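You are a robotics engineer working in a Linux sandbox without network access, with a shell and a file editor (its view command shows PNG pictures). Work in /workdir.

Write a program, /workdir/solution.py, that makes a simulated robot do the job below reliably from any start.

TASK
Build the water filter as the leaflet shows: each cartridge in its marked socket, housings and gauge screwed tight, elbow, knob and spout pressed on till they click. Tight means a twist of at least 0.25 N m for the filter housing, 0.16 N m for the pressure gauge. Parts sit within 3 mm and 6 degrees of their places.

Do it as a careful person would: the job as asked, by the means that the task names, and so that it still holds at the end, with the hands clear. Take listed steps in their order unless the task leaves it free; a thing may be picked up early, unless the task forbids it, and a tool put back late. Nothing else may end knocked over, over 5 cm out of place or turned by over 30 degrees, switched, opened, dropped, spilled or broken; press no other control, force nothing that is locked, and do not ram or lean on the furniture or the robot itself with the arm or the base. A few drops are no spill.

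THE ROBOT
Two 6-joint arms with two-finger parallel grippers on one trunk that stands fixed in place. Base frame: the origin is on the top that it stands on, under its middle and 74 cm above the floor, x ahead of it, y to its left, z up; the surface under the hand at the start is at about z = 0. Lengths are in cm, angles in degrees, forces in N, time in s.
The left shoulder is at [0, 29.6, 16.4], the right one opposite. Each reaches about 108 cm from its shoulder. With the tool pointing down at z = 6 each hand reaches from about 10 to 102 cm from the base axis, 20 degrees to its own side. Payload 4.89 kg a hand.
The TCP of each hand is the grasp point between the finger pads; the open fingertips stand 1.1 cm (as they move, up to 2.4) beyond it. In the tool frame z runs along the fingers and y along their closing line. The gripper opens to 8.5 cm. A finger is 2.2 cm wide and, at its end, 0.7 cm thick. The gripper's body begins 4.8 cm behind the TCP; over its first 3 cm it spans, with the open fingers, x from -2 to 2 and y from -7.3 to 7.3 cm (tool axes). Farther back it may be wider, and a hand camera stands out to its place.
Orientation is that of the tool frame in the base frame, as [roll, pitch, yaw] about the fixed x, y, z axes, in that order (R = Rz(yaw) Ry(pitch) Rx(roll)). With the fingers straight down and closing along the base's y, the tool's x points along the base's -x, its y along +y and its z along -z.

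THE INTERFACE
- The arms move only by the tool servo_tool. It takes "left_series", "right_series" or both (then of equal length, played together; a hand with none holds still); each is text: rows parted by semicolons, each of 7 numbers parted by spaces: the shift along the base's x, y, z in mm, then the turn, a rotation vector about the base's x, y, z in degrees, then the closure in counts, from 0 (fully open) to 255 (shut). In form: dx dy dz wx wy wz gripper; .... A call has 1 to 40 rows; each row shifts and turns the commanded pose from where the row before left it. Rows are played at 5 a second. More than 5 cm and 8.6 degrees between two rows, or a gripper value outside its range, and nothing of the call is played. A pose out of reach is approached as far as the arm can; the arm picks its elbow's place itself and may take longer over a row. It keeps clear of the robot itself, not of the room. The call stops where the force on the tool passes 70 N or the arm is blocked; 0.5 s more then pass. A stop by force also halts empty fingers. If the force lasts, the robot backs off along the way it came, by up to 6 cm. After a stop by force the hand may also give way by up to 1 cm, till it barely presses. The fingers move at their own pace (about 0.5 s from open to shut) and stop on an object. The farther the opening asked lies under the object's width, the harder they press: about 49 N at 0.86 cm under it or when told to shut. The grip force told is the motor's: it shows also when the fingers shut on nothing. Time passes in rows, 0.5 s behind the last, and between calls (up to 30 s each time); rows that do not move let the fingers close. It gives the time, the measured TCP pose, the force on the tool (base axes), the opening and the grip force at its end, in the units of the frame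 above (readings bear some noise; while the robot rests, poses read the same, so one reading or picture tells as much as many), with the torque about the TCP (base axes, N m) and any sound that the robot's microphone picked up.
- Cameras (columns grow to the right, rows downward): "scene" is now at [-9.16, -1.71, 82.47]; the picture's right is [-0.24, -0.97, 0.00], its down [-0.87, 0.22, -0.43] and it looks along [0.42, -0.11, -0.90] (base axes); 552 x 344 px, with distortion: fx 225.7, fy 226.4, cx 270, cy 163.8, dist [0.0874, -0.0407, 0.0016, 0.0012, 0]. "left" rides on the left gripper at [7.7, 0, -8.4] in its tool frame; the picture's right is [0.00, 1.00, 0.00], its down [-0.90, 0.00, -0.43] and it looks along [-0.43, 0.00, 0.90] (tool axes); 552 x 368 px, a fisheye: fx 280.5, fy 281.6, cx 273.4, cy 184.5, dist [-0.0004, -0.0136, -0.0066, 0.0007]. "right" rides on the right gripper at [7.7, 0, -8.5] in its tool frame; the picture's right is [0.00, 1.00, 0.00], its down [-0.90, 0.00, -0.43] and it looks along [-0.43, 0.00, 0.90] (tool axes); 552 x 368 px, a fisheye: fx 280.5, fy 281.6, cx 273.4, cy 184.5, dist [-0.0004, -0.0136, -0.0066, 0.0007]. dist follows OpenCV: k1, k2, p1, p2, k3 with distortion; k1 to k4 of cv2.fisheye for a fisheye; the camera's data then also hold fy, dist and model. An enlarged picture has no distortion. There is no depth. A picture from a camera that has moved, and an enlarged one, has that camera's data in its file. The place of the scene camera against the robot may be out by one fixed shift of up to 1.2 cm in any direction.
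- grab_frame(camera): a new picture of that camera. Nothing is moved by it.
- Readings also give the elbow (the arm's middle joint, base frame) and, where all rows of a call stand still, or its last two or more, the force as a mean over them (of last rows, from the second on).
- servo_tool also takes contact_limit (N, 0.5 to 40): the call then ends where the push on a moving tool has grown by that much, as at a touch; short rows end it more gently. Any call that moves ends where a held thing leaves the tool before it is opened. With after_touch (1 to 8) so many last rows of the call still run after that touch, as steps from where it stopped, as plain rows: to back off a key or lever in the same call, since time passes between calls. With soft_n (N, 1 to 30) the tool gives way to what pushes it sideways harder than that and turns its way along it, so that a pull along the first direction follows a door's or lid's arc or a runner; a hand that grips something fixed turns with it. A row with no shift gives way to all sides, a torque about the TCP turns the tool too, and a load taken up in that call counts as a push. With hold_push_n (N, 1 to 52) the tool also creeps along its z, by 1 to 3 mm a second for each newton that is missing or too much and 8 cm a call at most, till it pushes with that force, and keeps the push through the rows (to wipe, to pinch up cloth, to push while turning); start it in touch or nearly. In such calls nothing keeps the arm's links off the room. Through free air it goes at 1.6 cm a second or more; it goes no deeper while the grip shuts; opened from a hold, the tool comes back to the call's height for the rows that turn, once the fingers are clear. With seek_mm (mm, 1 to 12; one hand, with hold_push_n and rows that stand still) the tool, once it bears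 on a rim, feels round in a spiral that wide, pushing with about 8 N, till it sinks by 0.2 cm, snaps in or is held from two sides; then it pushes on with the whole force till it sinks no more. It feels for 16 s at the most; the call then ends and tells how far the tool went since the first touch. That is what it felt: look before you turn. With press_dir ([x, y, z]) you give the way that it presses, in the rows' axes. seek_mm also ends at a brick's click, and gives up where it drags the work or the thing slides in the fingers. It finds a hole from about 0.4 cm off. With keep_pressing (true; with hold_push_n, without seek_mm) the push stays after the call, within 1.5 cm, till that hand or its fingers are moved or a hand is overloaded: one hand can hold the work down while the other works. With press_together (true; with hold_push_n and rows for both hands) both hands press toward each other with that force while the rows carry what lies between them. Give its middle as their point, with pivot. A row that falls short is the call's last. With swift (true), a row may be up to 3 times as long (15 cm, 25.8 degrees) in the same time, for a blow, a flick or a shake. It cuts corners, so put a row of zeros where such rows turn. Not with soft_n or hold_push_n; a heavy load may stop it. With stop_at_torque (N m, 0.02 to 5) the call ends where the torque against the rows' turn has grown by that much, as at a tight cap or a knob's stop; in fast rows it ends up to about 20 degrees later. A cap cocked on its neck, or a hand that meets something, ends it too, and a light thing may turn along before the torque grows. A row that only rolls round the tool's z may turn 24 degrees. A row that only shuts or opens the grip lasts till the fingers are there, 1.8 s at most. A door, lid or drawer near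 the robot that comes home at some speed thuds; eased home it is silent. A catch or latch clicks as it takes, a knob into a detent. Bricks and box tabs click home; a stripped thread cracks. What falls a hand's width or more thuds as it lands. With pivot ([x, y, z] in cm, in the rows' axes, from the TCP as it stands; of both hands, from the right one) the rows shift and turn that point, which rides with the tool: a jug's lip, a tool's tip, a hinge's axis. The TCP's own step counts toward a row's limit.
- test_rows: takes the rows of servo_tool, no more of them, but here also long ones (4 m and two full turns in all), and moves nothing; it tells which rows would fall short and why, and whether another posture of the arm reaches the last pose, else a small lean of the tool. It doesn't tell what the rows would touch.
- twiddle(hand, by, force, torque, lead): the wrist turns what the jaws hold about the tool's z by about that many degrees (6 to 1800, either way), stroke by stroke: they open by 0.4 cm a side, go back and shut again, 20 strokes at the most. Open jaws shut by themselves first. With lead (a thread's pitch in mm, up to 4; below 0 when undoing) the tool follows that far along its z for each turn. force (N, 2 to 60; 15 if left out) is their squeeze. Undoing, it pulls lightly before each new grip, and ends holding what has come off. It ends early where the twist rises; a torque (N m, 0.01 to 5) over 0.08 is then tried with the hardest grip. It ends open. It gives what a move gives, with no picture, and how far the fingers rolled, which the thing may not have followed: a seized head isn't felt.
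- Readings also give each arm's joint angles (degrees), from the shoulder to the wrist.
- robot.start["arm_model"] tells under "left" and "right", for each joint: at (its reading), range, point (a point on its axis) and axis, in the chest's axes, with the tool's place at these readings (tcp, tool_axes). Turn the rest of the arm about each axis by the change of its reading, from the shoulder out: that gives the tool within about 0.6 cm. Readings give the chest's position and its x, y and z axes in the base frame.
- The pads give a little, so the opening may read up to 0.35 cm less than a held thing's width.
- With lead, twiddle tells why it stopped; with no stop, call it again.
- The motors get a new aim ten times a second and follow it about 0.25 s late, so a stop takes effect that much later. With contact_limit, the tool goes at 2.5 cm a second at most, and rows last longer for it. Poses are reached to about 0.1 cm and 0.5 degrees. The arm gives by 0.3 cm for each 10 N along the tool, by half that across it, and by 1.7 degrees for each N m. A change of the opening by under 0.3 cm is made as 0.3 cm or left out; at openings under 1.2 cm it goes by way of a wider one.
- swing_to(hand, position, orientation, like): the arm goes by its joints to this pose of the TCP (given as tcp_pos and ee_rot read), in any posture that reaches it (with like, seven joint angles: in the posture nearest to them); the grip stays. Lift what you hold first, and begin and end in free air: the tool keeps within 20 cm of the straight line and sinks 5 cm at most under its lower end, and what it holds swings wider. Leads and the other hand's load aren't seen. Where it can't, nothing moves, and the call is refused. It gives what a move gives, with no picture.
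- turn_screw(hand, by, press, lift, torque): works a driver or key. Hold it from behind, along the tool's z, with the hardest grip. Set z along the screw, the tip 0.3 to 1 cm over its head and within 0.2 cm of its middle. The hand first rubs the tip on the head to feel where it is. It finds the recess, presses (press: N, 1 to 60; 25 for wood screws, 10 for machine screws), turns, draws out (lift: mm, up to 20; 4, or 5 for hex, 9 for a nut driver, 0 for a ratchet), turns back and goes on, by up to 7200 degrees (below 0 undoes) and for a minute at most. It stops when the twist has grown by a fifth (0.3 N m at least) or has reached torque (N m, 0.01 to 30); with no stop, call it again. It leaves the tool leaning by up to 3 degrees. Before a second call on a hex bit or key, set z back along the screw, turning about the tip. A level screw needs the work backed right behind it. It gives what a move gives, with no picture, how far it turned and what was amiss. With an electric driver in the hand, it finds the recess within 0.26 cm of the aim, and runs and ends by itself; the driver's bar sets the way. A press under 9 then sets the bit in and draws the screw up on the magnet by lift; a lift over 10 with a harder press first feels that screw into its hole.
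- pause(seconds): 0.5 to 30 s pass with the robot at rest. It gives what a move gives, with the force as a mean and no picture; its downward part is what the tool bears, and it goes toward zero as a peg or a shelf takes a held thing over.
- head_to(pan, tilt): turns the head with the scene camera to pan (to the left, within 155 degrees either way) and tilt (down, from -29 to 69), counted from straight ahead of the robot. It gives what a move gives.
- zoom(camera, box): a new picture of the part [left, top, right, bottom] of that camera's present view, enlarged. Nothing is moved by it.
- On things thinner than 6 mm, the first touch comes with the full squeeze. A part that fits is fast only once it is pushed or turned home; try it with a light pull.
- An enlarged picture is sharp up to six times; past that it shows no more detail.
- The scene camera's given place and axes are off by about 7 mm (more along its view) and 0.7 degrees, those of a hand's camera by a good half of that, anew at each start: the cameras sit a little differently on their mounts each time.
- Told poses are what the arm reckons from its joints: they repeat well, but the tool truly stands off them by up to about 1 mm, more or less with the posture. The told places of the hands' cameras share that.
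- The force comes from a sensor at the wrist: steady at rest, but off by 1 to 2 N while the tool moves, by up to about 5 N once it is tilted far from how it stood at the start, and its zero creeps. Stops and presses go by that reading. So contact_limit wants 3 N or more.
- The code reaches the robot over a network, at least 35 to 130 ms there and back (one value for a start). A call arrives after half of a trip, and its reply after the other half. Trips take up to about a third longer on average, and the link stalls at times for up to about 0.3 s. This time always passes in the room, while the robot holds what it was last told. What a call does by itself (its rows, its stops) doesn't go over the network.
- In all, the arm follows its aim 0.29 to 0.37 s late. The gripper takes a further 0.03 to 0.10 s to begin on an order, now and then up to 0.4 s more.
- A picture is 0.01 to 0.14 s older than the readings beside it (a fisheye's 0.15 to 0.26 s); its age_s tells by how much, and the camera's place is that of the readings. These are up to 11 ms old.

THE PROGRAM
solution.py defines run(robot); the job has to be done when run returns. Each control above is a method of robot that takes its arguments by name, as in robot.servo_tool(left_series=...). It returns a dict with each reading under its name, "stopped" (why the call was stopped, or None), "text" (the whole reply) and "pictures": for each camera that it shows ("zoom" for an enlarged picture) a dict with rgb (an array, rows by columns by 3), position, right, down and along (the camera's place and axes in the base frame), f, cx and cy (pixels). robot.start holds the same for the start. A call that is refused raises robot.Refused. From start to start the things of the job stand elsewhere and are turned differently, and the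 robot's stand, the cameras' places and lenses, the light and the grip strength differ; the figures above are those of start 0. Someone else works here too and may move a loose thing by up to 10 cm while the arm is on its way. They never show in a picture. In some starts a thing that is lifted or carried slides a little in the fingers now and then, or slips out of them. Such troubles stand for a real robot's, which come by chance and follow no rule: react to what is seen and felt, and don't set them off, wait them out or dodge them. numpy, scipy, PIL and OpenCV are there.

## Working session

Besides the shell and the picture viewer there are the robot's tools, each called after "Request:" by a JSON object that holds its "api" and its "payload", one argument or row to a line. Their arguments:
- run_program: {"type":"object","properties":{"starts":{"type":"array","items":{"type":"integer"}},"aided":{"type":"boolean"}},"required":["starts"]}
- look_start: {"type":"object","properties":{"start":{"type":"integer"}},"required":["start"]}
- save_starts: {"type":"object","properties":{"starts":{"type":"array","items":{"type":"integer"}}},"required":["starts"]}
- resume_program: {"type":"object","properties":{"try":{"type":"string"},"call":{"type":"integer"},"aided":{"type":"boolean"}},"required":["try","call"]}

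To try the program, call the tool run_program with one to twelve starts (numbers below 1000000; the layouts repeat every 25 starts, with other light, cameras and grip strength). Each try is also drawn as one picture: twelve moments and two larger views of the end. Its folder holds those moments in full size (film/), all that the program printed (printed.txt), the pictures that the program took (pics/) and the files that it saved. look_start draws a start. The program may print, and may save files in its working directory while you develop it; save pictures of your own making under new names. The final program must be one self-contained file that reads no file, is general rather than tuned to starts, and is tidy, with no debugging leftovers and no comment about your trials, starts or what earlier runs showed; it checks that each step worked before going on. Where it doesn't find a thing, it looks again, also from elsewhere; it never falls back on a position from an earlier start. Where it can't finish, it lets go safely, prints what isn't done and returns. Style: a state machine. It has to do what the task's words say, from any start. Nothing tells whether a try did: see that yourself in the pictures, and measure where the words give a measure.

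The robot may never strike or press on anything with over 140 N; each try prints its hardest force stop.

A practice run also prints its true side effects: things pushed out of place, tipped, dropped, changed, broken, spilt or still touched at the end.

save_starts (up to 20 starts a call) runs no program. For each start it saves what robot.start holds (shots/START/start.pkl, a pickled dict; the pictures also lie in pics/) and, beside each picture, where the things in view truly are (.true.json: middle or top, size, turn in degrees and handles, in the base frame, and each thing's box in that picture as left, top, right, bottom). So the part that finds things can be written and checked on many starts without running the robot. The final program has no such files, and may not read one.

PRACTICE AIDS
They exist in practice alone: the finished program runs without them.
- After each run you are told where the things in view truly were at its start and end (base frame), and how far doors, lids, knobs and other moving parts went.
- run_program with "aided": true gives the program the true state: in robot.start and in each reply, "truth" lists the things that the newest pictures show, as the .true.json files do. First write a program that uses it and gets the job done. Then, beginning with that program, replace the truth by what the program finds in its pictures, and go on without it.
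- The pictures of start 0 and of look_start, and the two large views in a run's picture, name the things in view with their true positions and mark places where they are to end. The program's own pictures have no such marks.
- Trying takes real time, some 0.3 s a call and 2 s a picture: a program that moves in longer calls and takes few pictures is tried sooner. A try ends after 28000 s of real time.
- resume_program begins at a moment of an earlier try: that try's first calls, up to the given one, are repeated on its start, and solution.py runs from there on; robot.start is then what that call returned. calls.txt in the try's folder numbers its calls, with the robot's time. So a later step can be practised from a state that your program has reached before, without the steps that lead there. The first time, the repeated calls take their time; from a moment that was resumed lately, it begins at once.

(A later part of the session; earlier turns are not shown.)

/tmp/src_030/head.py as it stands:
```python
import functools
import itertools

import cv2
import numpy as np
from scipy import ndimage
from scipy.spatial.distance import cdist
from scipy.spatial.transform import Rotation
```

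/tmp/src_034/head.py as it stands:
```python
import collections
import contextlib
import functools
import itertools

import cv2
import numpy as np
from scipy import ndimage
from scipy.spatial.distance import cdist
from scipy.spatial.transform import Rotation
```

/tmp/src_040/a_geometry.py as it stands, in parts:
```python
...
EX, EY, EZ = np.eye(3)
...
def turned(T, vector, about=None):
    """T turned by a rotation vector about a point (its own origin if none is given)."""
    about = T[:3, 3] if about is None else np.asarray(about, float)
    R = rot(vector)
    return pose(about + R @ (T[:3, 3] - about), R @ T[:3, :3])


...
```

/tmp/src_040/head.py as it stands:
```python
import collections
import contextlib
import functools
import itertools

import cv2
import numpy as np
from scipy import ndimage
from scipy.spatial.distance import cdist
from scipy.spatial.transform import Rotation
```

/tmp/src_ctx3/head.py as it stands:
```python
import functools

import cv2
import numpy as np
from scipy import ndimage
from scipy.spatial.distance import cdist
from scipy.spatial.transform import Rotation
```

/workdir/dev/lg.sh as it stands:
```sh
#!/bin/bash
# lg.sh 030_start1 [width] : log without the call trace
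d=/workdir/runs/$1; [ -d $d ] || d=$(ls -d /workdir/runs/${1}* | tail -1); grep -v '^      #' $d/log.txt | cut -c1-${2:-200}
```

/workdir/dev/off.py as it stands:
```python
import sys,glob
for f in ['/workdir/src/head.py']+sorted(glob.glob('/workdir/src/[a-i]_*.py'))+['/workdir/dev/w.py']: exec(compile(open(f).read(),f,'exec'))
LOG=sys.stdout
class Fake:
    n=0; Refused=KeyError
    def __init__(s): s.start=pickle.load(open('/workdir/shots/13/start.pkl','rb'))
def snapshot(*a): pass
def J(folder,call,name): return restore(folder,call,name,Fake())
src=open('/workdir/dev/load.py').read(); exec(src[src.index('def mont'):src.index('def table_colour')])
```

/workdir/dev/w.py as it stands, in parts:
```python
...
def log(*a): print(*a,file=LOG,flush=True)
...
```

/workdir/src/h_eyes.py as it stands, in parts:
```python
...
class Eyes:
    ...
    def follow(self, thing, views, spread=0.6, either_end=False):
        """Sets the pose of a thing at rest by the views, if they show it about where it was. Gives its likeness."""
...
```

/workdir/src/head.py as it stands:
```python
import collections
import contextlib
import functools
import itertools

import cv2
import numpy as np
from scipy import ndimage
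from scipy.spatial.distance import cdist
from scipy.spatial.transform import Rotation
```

View /tmp/m.png

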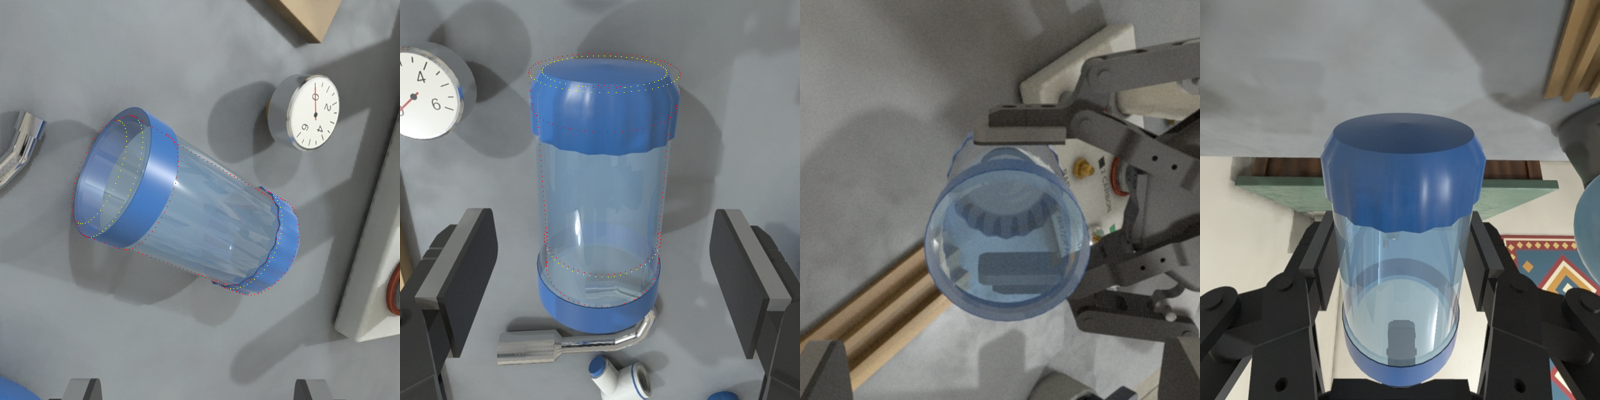

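```bash
cd /workdir; export OMP_NUM_THREADS=1 OPENBLAS_NUM_THREADS=1; F='find |^NEXT|^LOCATE'; dev/lg.sh 042_start122 150 | awk '/^NEXT_STEP.*elbow/{p=1} /^INSERT/{if(p)exit} p' | grep -vE "$F"; grep -E '^ +#(69[89]|700|73[89]|740) ' runs/042_start122/log.txt | cut -c1-170; echo;  dev/lg.sh 042_start102 150 | awk '/^NEXT_STEP.*sediment/{p=1} /^INSERT/{if(p)exit} p' | grep -vE "$F" | head -30;  dev/lg.sh 042_start102 150 | grep -B8 -A14 'neither hand' | grep -vE "$F"; echo; dev/lg.sh 042_start101 150 | grep -B5 -A10 'no room' | grep -vE "$F"
```

```text
    follow #692 elbow 0.75 views 1 at [ 16.74 -49.72   0.88] moved [0.08 0.09 0.27] [-2.   0.7 -1.6] 
PICK #692 t1476 cpu159 elbow
    pick #692 right ends lean 74 on False
    follow #696 elbow 0.66 views 1 at [ 16.79 -49.7    0.88] moved [ 0.05  0.03 -0.  ] [-0.  -0.2 -0.4] 
    follow #696 elbow 0.76 views 2 at [ 16.76 -49.71   0.88] moved [-0.03 -0.01 -0.  ] [ 0.  -0.1  0. ] 
  !! Setback('the right hand has no proper hold on the elbow') [('pick', 2063), ('grasp', 2128)]
RECOVER #700 t1494 cpu162 elbow
    forget #703 elbow [ 16.76 -49.71   0.88] 
SEARCH #703 t1499 cpu162 elbow
    follow #707 elbow 0.76 views 1 at [ 16.91 -49.79   0.87] moved [-0.01  0.05 -1.06] [ 8.1  3.8 -0. ] 
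    follow #710 elbow 0.74 views 1 at [ 16.88 -49.74   0.87] moved [-0.02  0.04  0.  ] [-0.   0.   0.2] 
PICK #710 t1520 cpu164 elbow
    pick #710 None
MAKE_ROOM #710 t1520 cpu167 elbow
    pick #710 right side lean 0 on False
    follow #712 spout 0.73 views 1 at [ 25.38 -61.16   0.78] moved [-0.24 -0.51 -0.2 ] [-3.6  0.2 -4.8] 
PICK #712 t1526 cpu168 elbow
    pick #712 right side lean 0 on False
    follow #716 spout 0.66 views 1 at [ 25.79 -61.25   0.79] moved [ 0.4   0.22 -0.03] [0.2 0.4 3.4] 
    follow #716 spout 0.75 views 2 at [ 25.78 -61.33   0.74] moved [-0.   -0.21 -0.07] [-0.5  0.2 -1.5] 
SET_ASIDE #722 t1550 cpu168 elbow
    follow #732 elbow 0.69 views 1 at [ 16.76 -49.78   0.88] moved [-0.13 -0.01  0.01] [ 0.   0.1 -0.8] 
PICK #732 t1588 cpu169 elbow
    pick #732 right ends lean 74 on False
    follow #736 elbow 0.64 views 1 at [ 16.79 -49.69   0.89] moved [0.03 0.09 0.01] [ 0.  -0.2  0. ] 
    follow #736 elbow 0.72 views 2 at [ 16.82 -49.73   0.93] moved [ 0.03 -0.04  0.04] [ 0.1 -0.  -0.1] 
  !! Setback('the right hand has no proper hold on the elbow') [('pick', 2063), ('grasp', 2128)]
RECOVER #740 t1607 cpu172 elbow
    forget #743 elbow [ 16.82 -49.73   0.93] 
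SEARCH #743 t1612 cpu172 elbow
    follow #747 elbow 0.75 views 1 at [ 16.96 -49.61   0.87] moved [-0.    0.13 -0.92] [-2.4 -5.6 -0.7] 
    follow #750 elbow 0.74 views 1 at [ 16.91 -49.57   0.87] moved [-0.05  0.03  0.  ] [-0.   0.   0.3] 
PICK #750 t1633 cpu174 elbow
    pick #750 None
MAKE_ROOM #750 t1633 cpu176 elbow
DRAW_CLEAR #750 t1633 cpu176 elbow
    follow #759 elbow 0.62 views 1 at [ 16.76 -49.52   0.87] moved [ 2.88  6.01 -0.01] [  0.   -0.1 -28.9] 
PICK #759 t1660 cpu177 elbow
    pick #759 None
MAKE_ROOM #759 t1660 cpu180 elbow
DRAW_CLEAR #759 t1660 cpu180 elbow
    follow #768 elbow 0.23 views 1 at [ 13.74 -54.66   0.87] moved [0. 0. 0.] [0. 0. 0.] 
  !! Setback("the elbow isn't where it was") [('locate', 2046)]
RECOVER #768 t1685 cpu181 elbow
    forget #768 elbow [ 13.74 -54.66   0.87] 
SEARCH #768 t1685 cpu181 elbow
    follow #772 elbow 0.70 views 1 at [ 16.1  -51.14   1.53] moved [-0.24 -0.02 -0.68] [3.7 9.1 3.7] 
    follow #774 elbow 0.71 views 1 at [ 16.08 -51.08   1.42] moved [-0.04  0.04 -0.09] [-0.2  1.   0.8] 
PICK #774 t1697 cpu183 elbow
    pick #774 right top lean 0 on False
    follow #778 elbow 0.68 views 1 at [ 16.09 -50.97   1.32] moved [ 0.    0.1  -0.12] [-0.6 -0.6  0.3] 
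    follow #778 elbow 0.76 views 2 at [ 16.08 -50.97   1.28] moved [-0.01  0.   -0.02] [ 0.4  0.5 -0.1] 
SET_ASIDE #784 t1721 cpu183 elbow
    follow #792 elbow 0.71 views 1 at [20.11  0.16  1.51] moved [0.11 0.08 0.01] [0.  0.  1.8] 
PICK #792 t1752 cpu185 elbow
    pick #792 left top lean 22 on True
    follow #796 elbow 0.70 views 1 at [20.16  0.2   1.52] moved [0.04 0.04 0.01] [0.  0.1 0.7] 
    follow #796 elbow 0.77 views 2 at [20.15  0.2   1.56] moved [-0.01 -0.    0.04] [-0.1 -0.1 -0.1] 
CARRY #802 t1773 cpu186 elbow
AIM #804 t1786 cpu186 elbow
    anchor #806 0.69 moved [-0.   -0.08 -0.  ] [-0.  -0.   0.4] nudges ['[-0.07 -0.07 -0.02]', '[0.05 0.01 0.03]'] 
    weigh_up #808 0.78 views 2 in-hand change [ 0.05 -0.    0.04] [-0.2  0.3  1.7] foot [31.92  5.15 12.61] 
    anchor #812 0.62 moved [ 0.04 -0.02 -0.  ] [-0.  -0.  -0.1] nudges ['[-0.01 -0.09 -0.04]', '[-0.01  0.02  0.02]'] 
    weigh_up #814 0.75 views 2 in-hand change [-0.04  0.02 -0.05] [-0.3 -1.  -0.4] foot [31.89  5.2   6.53] 
      #698 r n7 contac=4 [17.39, -49.78, 3.62] [-177.2, 27.7, -21.1] F [-0.5, 0.5, -0.1] T [-0.06, -0.07, 0.03] g 5.85 0.1 
      #699 r n11 contac=3.5 [17.0, -49.62, 2.69] [-177.3, 27.7, -21.2] F [-0.8, 0.3, 0.0] T [-0.03, -0.1, 0.01] g 5.85 0.2 
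      #700 r n1 [17.0, -49.63, 2.69] [-177.3, 27.7, -21.2] F [-0.9, -0.1, 0.2] T [-0.01, -0.11, -0.01] g 3.41 48.0 
      #738 r n7 contac=4 [17.49, -49.71, 3.66] [-177.5, 28.1, -21.4] F [-0.1, 0.5, -0.1] T [-0.07, -0.01, 0.04] g 5.88 0.0 
      #739 r n11 contac=3.5 [17.08, -49.45, 2.76] [-177.5, 28.1, -21.4] F [-0.7, 0.5, -0.1] T [-0.06, -0.06, 0.03] g 5.88 0.1 
      #740 r n1 [17.07, -49.44, 2.78] [-177.2, 27.9, -21.3] F [-0.3, 0.3, -0.1] T [-0.04, -0.02, 0.04] g 3.41 48.2 

    pick #301 None
    follow #303 sediment 0.67 views 1 at [44.1  15.76  5.  ] moved [ 0.11 -0.21  0.  ] [0.1 0.1 0. ] 
PICK #303 t610 cpu127 sediment
    pick #303 right top lean 0 on True
    follow #308 sediment 0.61 views 1 at [44.17 15.91  5.  ] moved [0.07 0.17 0.  ] [ 0.2 -0.  -0. ] 
    follow #308 sediment 0.68 views 2 at [44.1  15.9   5.05] moved [-0.08 -0.    0.05] [0.2 0.2 0. ] 
CARRY #314 t635 cpu129 sediment
AIM #316 t644 cpu129 sediment
    anchor #318 0.63 moved [ 0.07 -0.03  0.  ] [-0.   0.   0.3] nudges ['[-0.04  0.01 -0.08]', '[ 0.03 -0.04 -0.06]'] 
    weigh_up #320 0.78 views 2 in-hand change [ 0.08 -0.02 -0.17] [-0.  -0.4  0. ] foot [17.39  3.51 12.66] 
    anchor #327 0.71 moved [-0.02  0.    0.  ] [ 0.  0. -0.] nudges ['[-0.01 -0.01 -0.04]', '[-0.   -0.01 -0.06]'] 
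    weigh_up #329 0.81 views 2 in-hand change [ 0.08  0.02 -0.11] [-0.1  0.  -0. ] foot [17.47  3.47  5.58] 
    pick #349 None
    follow #351 carbon 0.73 views 1 at [-6.05 46.55  5.01] moved [ 0.17 -0.21  0.01] [0.2 0.3 0. ] 
PICK #351 t709 cpu134 carbon
    pick #351 None
MAKE_ROOM #351 t709 cpu134 carbon
DRAW_CLEAR #351 t709 cpu134 carbon
  !! Setback('neither hand can take the carbon') [('draw_clear', 2087)]
RECOVER #351 t709 cpu134 carbon
    forget #351 carbon [-6.05 46.55  5.01] 
    follow #358 carbon 0.72 views 1 at [-6.46 46.65  5.  ] moved [ 0.26 -0.37 -0.57] [-0.1  0.1 -0. ] 

    follow #151 gasket 0.50 views 1 at [20.65 46.76  1.17] moved [-0.24 -0.27  0.21] [-7.6  4.7 -0.2] 
    follow #153 gasket 0.60 views 2 at [20.93 46.92  1.6 ] moved [0.29 0.16 0.43] [ 0.8 -0.1  0. ] 
PICK #153 t394 cpu106 gasket
    pick #153 right top lean 51 on True
  !! NoWay('the right hand has no room where it is to go') [('pick', 2058), ('approach', 973), ('travel', 942)]
RECOVER #155 t401 cpu107 gasket
    forget #155 gasket [20.93 46.92  1.6 ] 
SEARCH #155 t401 cpu107 gasket
    follow #159 gasket 0.68 views 1 at [20.94 46.98  1.74] moved [0.   0.05 0.  ] [ 0.9 -5.   0. ] 
    follow #160 gasket 0.68 views 1 at [20.93 46.97  1.75] moved [-0.   -0.01  0.01] [-0.7 -0.9  0. ] 
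PICK #160 t411 cpu109 gasket
```

```bash
cd /workdir; export OMP_NUM_THREADS=1 OPENBLAS_NUM_THREADS=1; cat > /tmp/a.py <<'E'
exec(open('/workdir/dev/off.py').read())
import re
LOG=open('/dev/null','w')
for kind in ('housing','knob'):
  out=[]
  for d in sorted(glob.glob('/workdir/runs/042_start*')):
    f=d.split('/')[-1]; L=open(d+'/log.txt').read()
    for n,st,m in re.findall(r'^PICK #(\d+) [^\n]* '+kind+r'\n(?: [^\n]*\n)*?(PASS_OVER|CARRY) #(\d+)',L,re.M)[:3]:
        j=J(f,int(n),'pick'); k=J(f,int(m),st.lower())
        if j.part.kind!=kind or not k.recent: continue
        views=j.side_views+k.recent[:1]
        for v in views: v.camera=j.eyes.cameras[v.camera.name]
        T=j.part.T.copy(); a=j.eyes.follow(j.part,views)
        j.part.T=j.part.T@turned(np.eye(4),180*EX,j.part.shape.centre); b=j.eyes.follow(j.part,views)
        out.append('%s:%.2f/%.2f'%(f[-3:],a,b))
  print(kind,*out)
E
python3 /tmp/a.py
```

```text
housing 101:0.79/0.60 101:0.74/0.61 101:0.72/0.61 102:0.77/0.61 102:0.73/0.68 102:0.69/0.63 103:0.69/0.56 103:0.74/0.61 103:0.71/0.52 109:0.52/0.70 109:0.58/0.55 109:0.79/0.65 117:0.69/0.62 117:0.68/0.55 117:0.73/0.62 122:0.76/0.57 122:0.75/0.62 122:0.80/0.57 123:0.67/0.66 123:0.72/0.69 123:0.76/0.59 125:0.79/0.62 125:0.76/0.41 125:0.75/0.58 131:0.72/0.59 131:0.76/0.69 131:0.77/0.61 135:0.74/0.56 135:0.74/0.58 135:0.72/0.70
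knob 101:0.78/0.62 102:0.74/0.66 103:0.83/0.71 109:0.83/0.64 117:0.77/0.60 122:0.75/0.62 123:0.80/0.64 125:0.82/0.66 131:0.77/0.58 135:0.84/0.59
```

```bash
cd /workdir; dev/lg.sh 042_start102 150 | sed -n '1,/^NEXT_STEP #30[0-9]/p' | grep -E 'carbon|^[A-Z]|!!|pick|sediment' | grep -v -E 'LOCATE|NEXT|AIM|INSERT|STRIP|INSPECT|TICK|CARRY' | head -50; grep -n leant runs/042_start102/log.txt | cut -c1-30,120-330 | head; dev/lg.sh 042_start102 150 | awk '/^RECOVER #351/{p=1} /^INSERT/{if(p)exit} p' | grep -vE 'find |^NEXT|^LOCATE'
```

```text
CHECK_SHOULDERS #0 t0 cpu0 gasket
    find sediment ['0.50 [17.2 46.6  5.7]', '0.30 [21.3 48.5  5.2]', '0.27 [19.8 49.3  4.7]'] 0s
    follow #7 sediment 0.53 views 1 at [16.69 46.87  5.  ] moved [-0.4   0.22 -0.69] [-0.2 -0.9 -0. ] 
    find carbon ['0.28 [24.4 42.9  5. ]', '0.24 [22.9 43.7  4.8]', '0.21 [13.5 35.6  5.8]'] 0s
    follow #8 carbon 0.26 views 1 at [24.39 42.95  5.  ] moved [0. 0. 0.] [0. 0. 0.] 
    find sediment ['0.26 [-11.   55.6   4.8]', '0.24 [-11.   58.1   4.3]', '0.21 [-11.2  37.    4.9]'] 0s
    follow #9 sediment 0.29 views 1 at [-11.05  55.63   4.78] moved [0. 0. 0.] [0. 0. 0.] 
    find carbon ['0.51 [-0.2 32.2  5.7]', '0.50 [ 0.  32.6  4.4]', '0.27 [-0.9 30.2  5.4]'] 0s
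    follow #10 carbon 0.71 views 1 at [-0.02 32.44  5.  ] moved [ 0.16  0.28 -0.72] [ 0.7 -0.1  0. ] 
    find sediment ['0.30 [ 12.5 -67.8   5.4]', '0.26 [ 11.2 -68.2   4.6]', '0.23 [  1.6 -64.5   4.9]'] 0s
    follow #17 sediment 0.30 views 1 at [ 12.54 -67.81   5.43] moved [0. 0. 0.] [0. 0. 0.] 
    follow #18 sediment 0.28 views 1 at [ 11.19 -68.17   4.6 ] moved [0. 0. 0.] [0. 0. 0.] 
    find carbon ['0.17 [ 31.3 -48.    5.2]', '0.16 [ 13.4 -48.7   4.7]', '0.10 [ 31.2 -27.2   4.9]'] 0s
    find sediment ['0.27 [ 11.  -27.3   4.7]', '0.26 [ -2.6 -24.2   5.3]', '0.26 [  0.7 -28.1   5.4]'] 0s
    follow #19 sediment 0.46 views 1 at [ 11.49 -28.03   4.69] moved [ 1.5  -1.57  0.23] [-10.3 -11.7   0.3] 
    find carbon ['0.30 [ -2.3 -25.4   5.1]', '0.24 [  0.7 -28.5   5. ]', '0.23 [ -2.7 -24.6   4.2]'] 0s
    follow #20 carbon 0.32 views 1 at [ -2.27 -25.43   5.15] moved [0. 0. 0.] [0. 0. 0.] 
SURVEY #20 t17 cpu8 gasket
    find carbon ['0.33 [46.2 32.8  5.4]', '0.30 [17.6 47.1  5.1]', '0.22 [  3.3 -28.3   4. ]'] 1s
    find sediment ['0.69 [17.6 47.1  5.1]', '0.62 [46.3 32.7  5.6]', '0.31 [54.4 -2.2  4.4]'] 1s
    follow #71 carbon 0.00 views 1 at [  3.27 -28.35   3.98] moved [0. 0. 0.] [0. 0. 0.] 
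    forget #71 carbon [  3.27 -28.35   3.98] 
SEARCH #73 t152 cpu78 gasket
    find carbon ['0.36 [ 12.9 -27.4   5.6]', '0.34 [ 12.7 -27.7   5.5]', '0.32 [ 12.7 -27.4   5.9]'] 0s
    find carbon ['0.25 [ 0.3 56.4  4.8]', '0.22 [ 5.7 66.   5.6]', '0.21 [ 3.1 64.6  1.8]'] 0s
    find carbon ['0.38 [  0.9 -31.9   5.4]', '0.38 [  1.5 -32.1   4.7]', '0.26 [17.2 -7.6  2.2]'] 0s
    follow #87 carbon 0.00 views 1 at [  0.9  -31.89   5.4 ] moved [0. 0. 0.] [0. 0. 0.] 
    follow #89 carbon 0.00 views 1 at [  1.46 -32.12   4.7 ] moved [0. 0. 0.] [0. 0. 0.] 
    follow #91 carbon 0.00 views 1 at [17.21 -7.61  2.16] moved [0. 0. 0.] [0. 0. 0.] 
    find carbon ['0.24 [  1.2 -27.4   0.5]', '0.24 [  1.1 -27.3   0.7]', '0.21 [ 14.6 -23.6   4.4]'] 2s
    find carbon ['0.13 [12.4 -6.5  5.3]', '0.12 [13.5 -1.5  3.7]', '0.11 [12.9 -5.8  5.4]'] 0s
    follow #99 carbon 0.13 views 1 at [ 14.64 -23.63   4.38] moved [0. 0. 0.] [0. 0. 0.] 
    find carbon ['0.58 [-4.9 48.4  6.2]', '0.54 [-5.  48.2  5.7]', '0.52 [-3.8 49.9  6.7]'] 1s
    follow #106 carbon 0.75 views 1 at [-6.25 46.78  5.  ] moved [-1.06 -1.29 -1.19] [ 3.7 -3.1 -0.1] 
    pick #106 left top lean 32 on False
    follow #110 sediment 0.69 views 1 at [17.56 46.77  5.  ] moved [ 0.02 -0.32 -0.08] [-0.2 -0.1 -0. ] 
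PICK #110 t238 cpu93 gasket
    pick #110 left top lean 32 on False
    follow #114 sediment 0.72 views 1 at [17.58 46.92  4.99] moved [ 0.01  0.12 -0.01] [-0.3  0.1  0. ] 
    follow #114 sediment 0.74 views 2 at [17.57 46.9   5.05] moved [-0.    0.    0.06] [ 0.2 -0.   0. ] 
SET_ASIDE #120 t253 cpu94 gasket
    pick #125 None
PICK #127 t274 cpu96 gasket
    pick #127 left top lean 0 on True
  !! Setback("the gasket doesn't go into its seat") [('insert', 2249)]
RECOVER #151 t314 cpu102 gasket
PASS_OVER #155 t320 cpu103 gasket
SET_ASIDE #155 t320 cpu103 gasket
    pick #161 None
PICK #164 t356 cpu105 gasket
RECOVER #351 t709 cpu134 carbon
    forget #351 carbon [-6.05 46.55  5.01] 
    follow #358 carbon 0.72 views 1 at [-6.46 46.65  5.  ] moved [ 0.26 -0.37 -0.57] [-0.1  0.1 -0. ] 
    follow #365 carbon 0.30 views 1 at [ 15.   -22.85   5.18] moved [0. 0. 0.] [0. 0. 0.] 
    follow #366 mineral 0.00 views 1 at [ 14.83 -22.57   5.67] moved [0. 0. 0.] [0. 0. 0.] 
    follow #367 sediment 0.00 views 1 at [ 10.51 -27.05   5.26] moved [0. 0. 0.] [0. 0. 0.] 
    follow #368 sediment 0.47 views 1 at [ 12.14 -28.29   4.79] moved [ 0.35 -0.63  0.12] [-7.1 -4.9 -1.1] 
    follow #369 carbon 0.36 views 1 at [ -3.09 -24.09   5.3 ] moved [0. 0. 0.] [0. 0. 0.] 
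SEARCH #369 t727 cpu143 carbon
    pick #371 left top lean 45 on False
    follow #373 carbon 0.67 views 1 at [-6.31 46.71  5.  ] moved [0.13 0.06 0.  ] [ 0.   0.2 -0. ] 
PICK #373 t742 cpu145 carbon
    pick #373 left top lean 45 on True
    follow #377 carbon 0.72 views 1 at [-6.24 46.8   5.  ] moved [ 0.09  0.1  -0.  ] [ 0.1 -0.2 -0. ] 
    follow #377 carbon 0.77 views 2 at [-6.25 46.79  5.05] moved [-0.02 -0.    0.05] [0.  0.1 0. ] 
CARRY #383 t761 cpu147 carbon
AIM #388 t781 cpu148 carbon
    anchor #390 0.70 moved [-0.04 -0.03  0.  ] [ 0.  -0.  -0.2] nudges ['[-0.13  0.1  -0.01]', '[ 0.01  0.07 -0.2 ]'] 
    weigh_up #392 0.81 views 2 in-hand change [ 0.4  -0.31  0.14] [0.8 1.  0.8] foot [25.48  3.89 12.69] 
    anchor #396 0.60 moved [ 0.03 -0.    0.  ] [0.  0.  0.2] nudges ['[-0.11  0.1  -0.01]', '[ 0.03  0.04 -0.21]'] 
    weigh_up #398 0.79 views 2 in-hand change [-0.11  0.1  -0.01] [-0.3 -0.3 -0.3] foot [25.98  4.16  5.52] 
```

```bash
cd /workdir; ls; wc -l src/*; cat dev/build.sh; cat dev/mk.sh
```

```text
__pycache__
dev
pics
runs
shots
solution.py
src
start0
tab.py
   101 src/a_geometry.py
   203 src/b_shapes.py
   114 src/b_z_parts.py
   162 src/c_arms.py
   389 src/d_motion.py
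   186 src/e_views.py
   228 src/f_match.py
   254 src/g_grips.py
   289 src/h_eyes.py
    10 src/head.py
   555 src/i_job.py
  2491 total
#!/bin/bash
# build.sh out extra...
cd /workdir; out=$1; shift
cat src/head.py src/[a-i]_*.py "$@" > $out
#!/bin/bash
# mk.sh [folder call state] [extra.py]
cd /workdir; dev/build.sh solution.py dev/w.py
if [ -n "$3" ]; then echo "RESUME=('$1',$2,'$3')" >> solution.py; shift 3; fi
[ -n "$1" ] && cat "$1" >> solution.py
python3 -m py_compile solution.py && echo built
```

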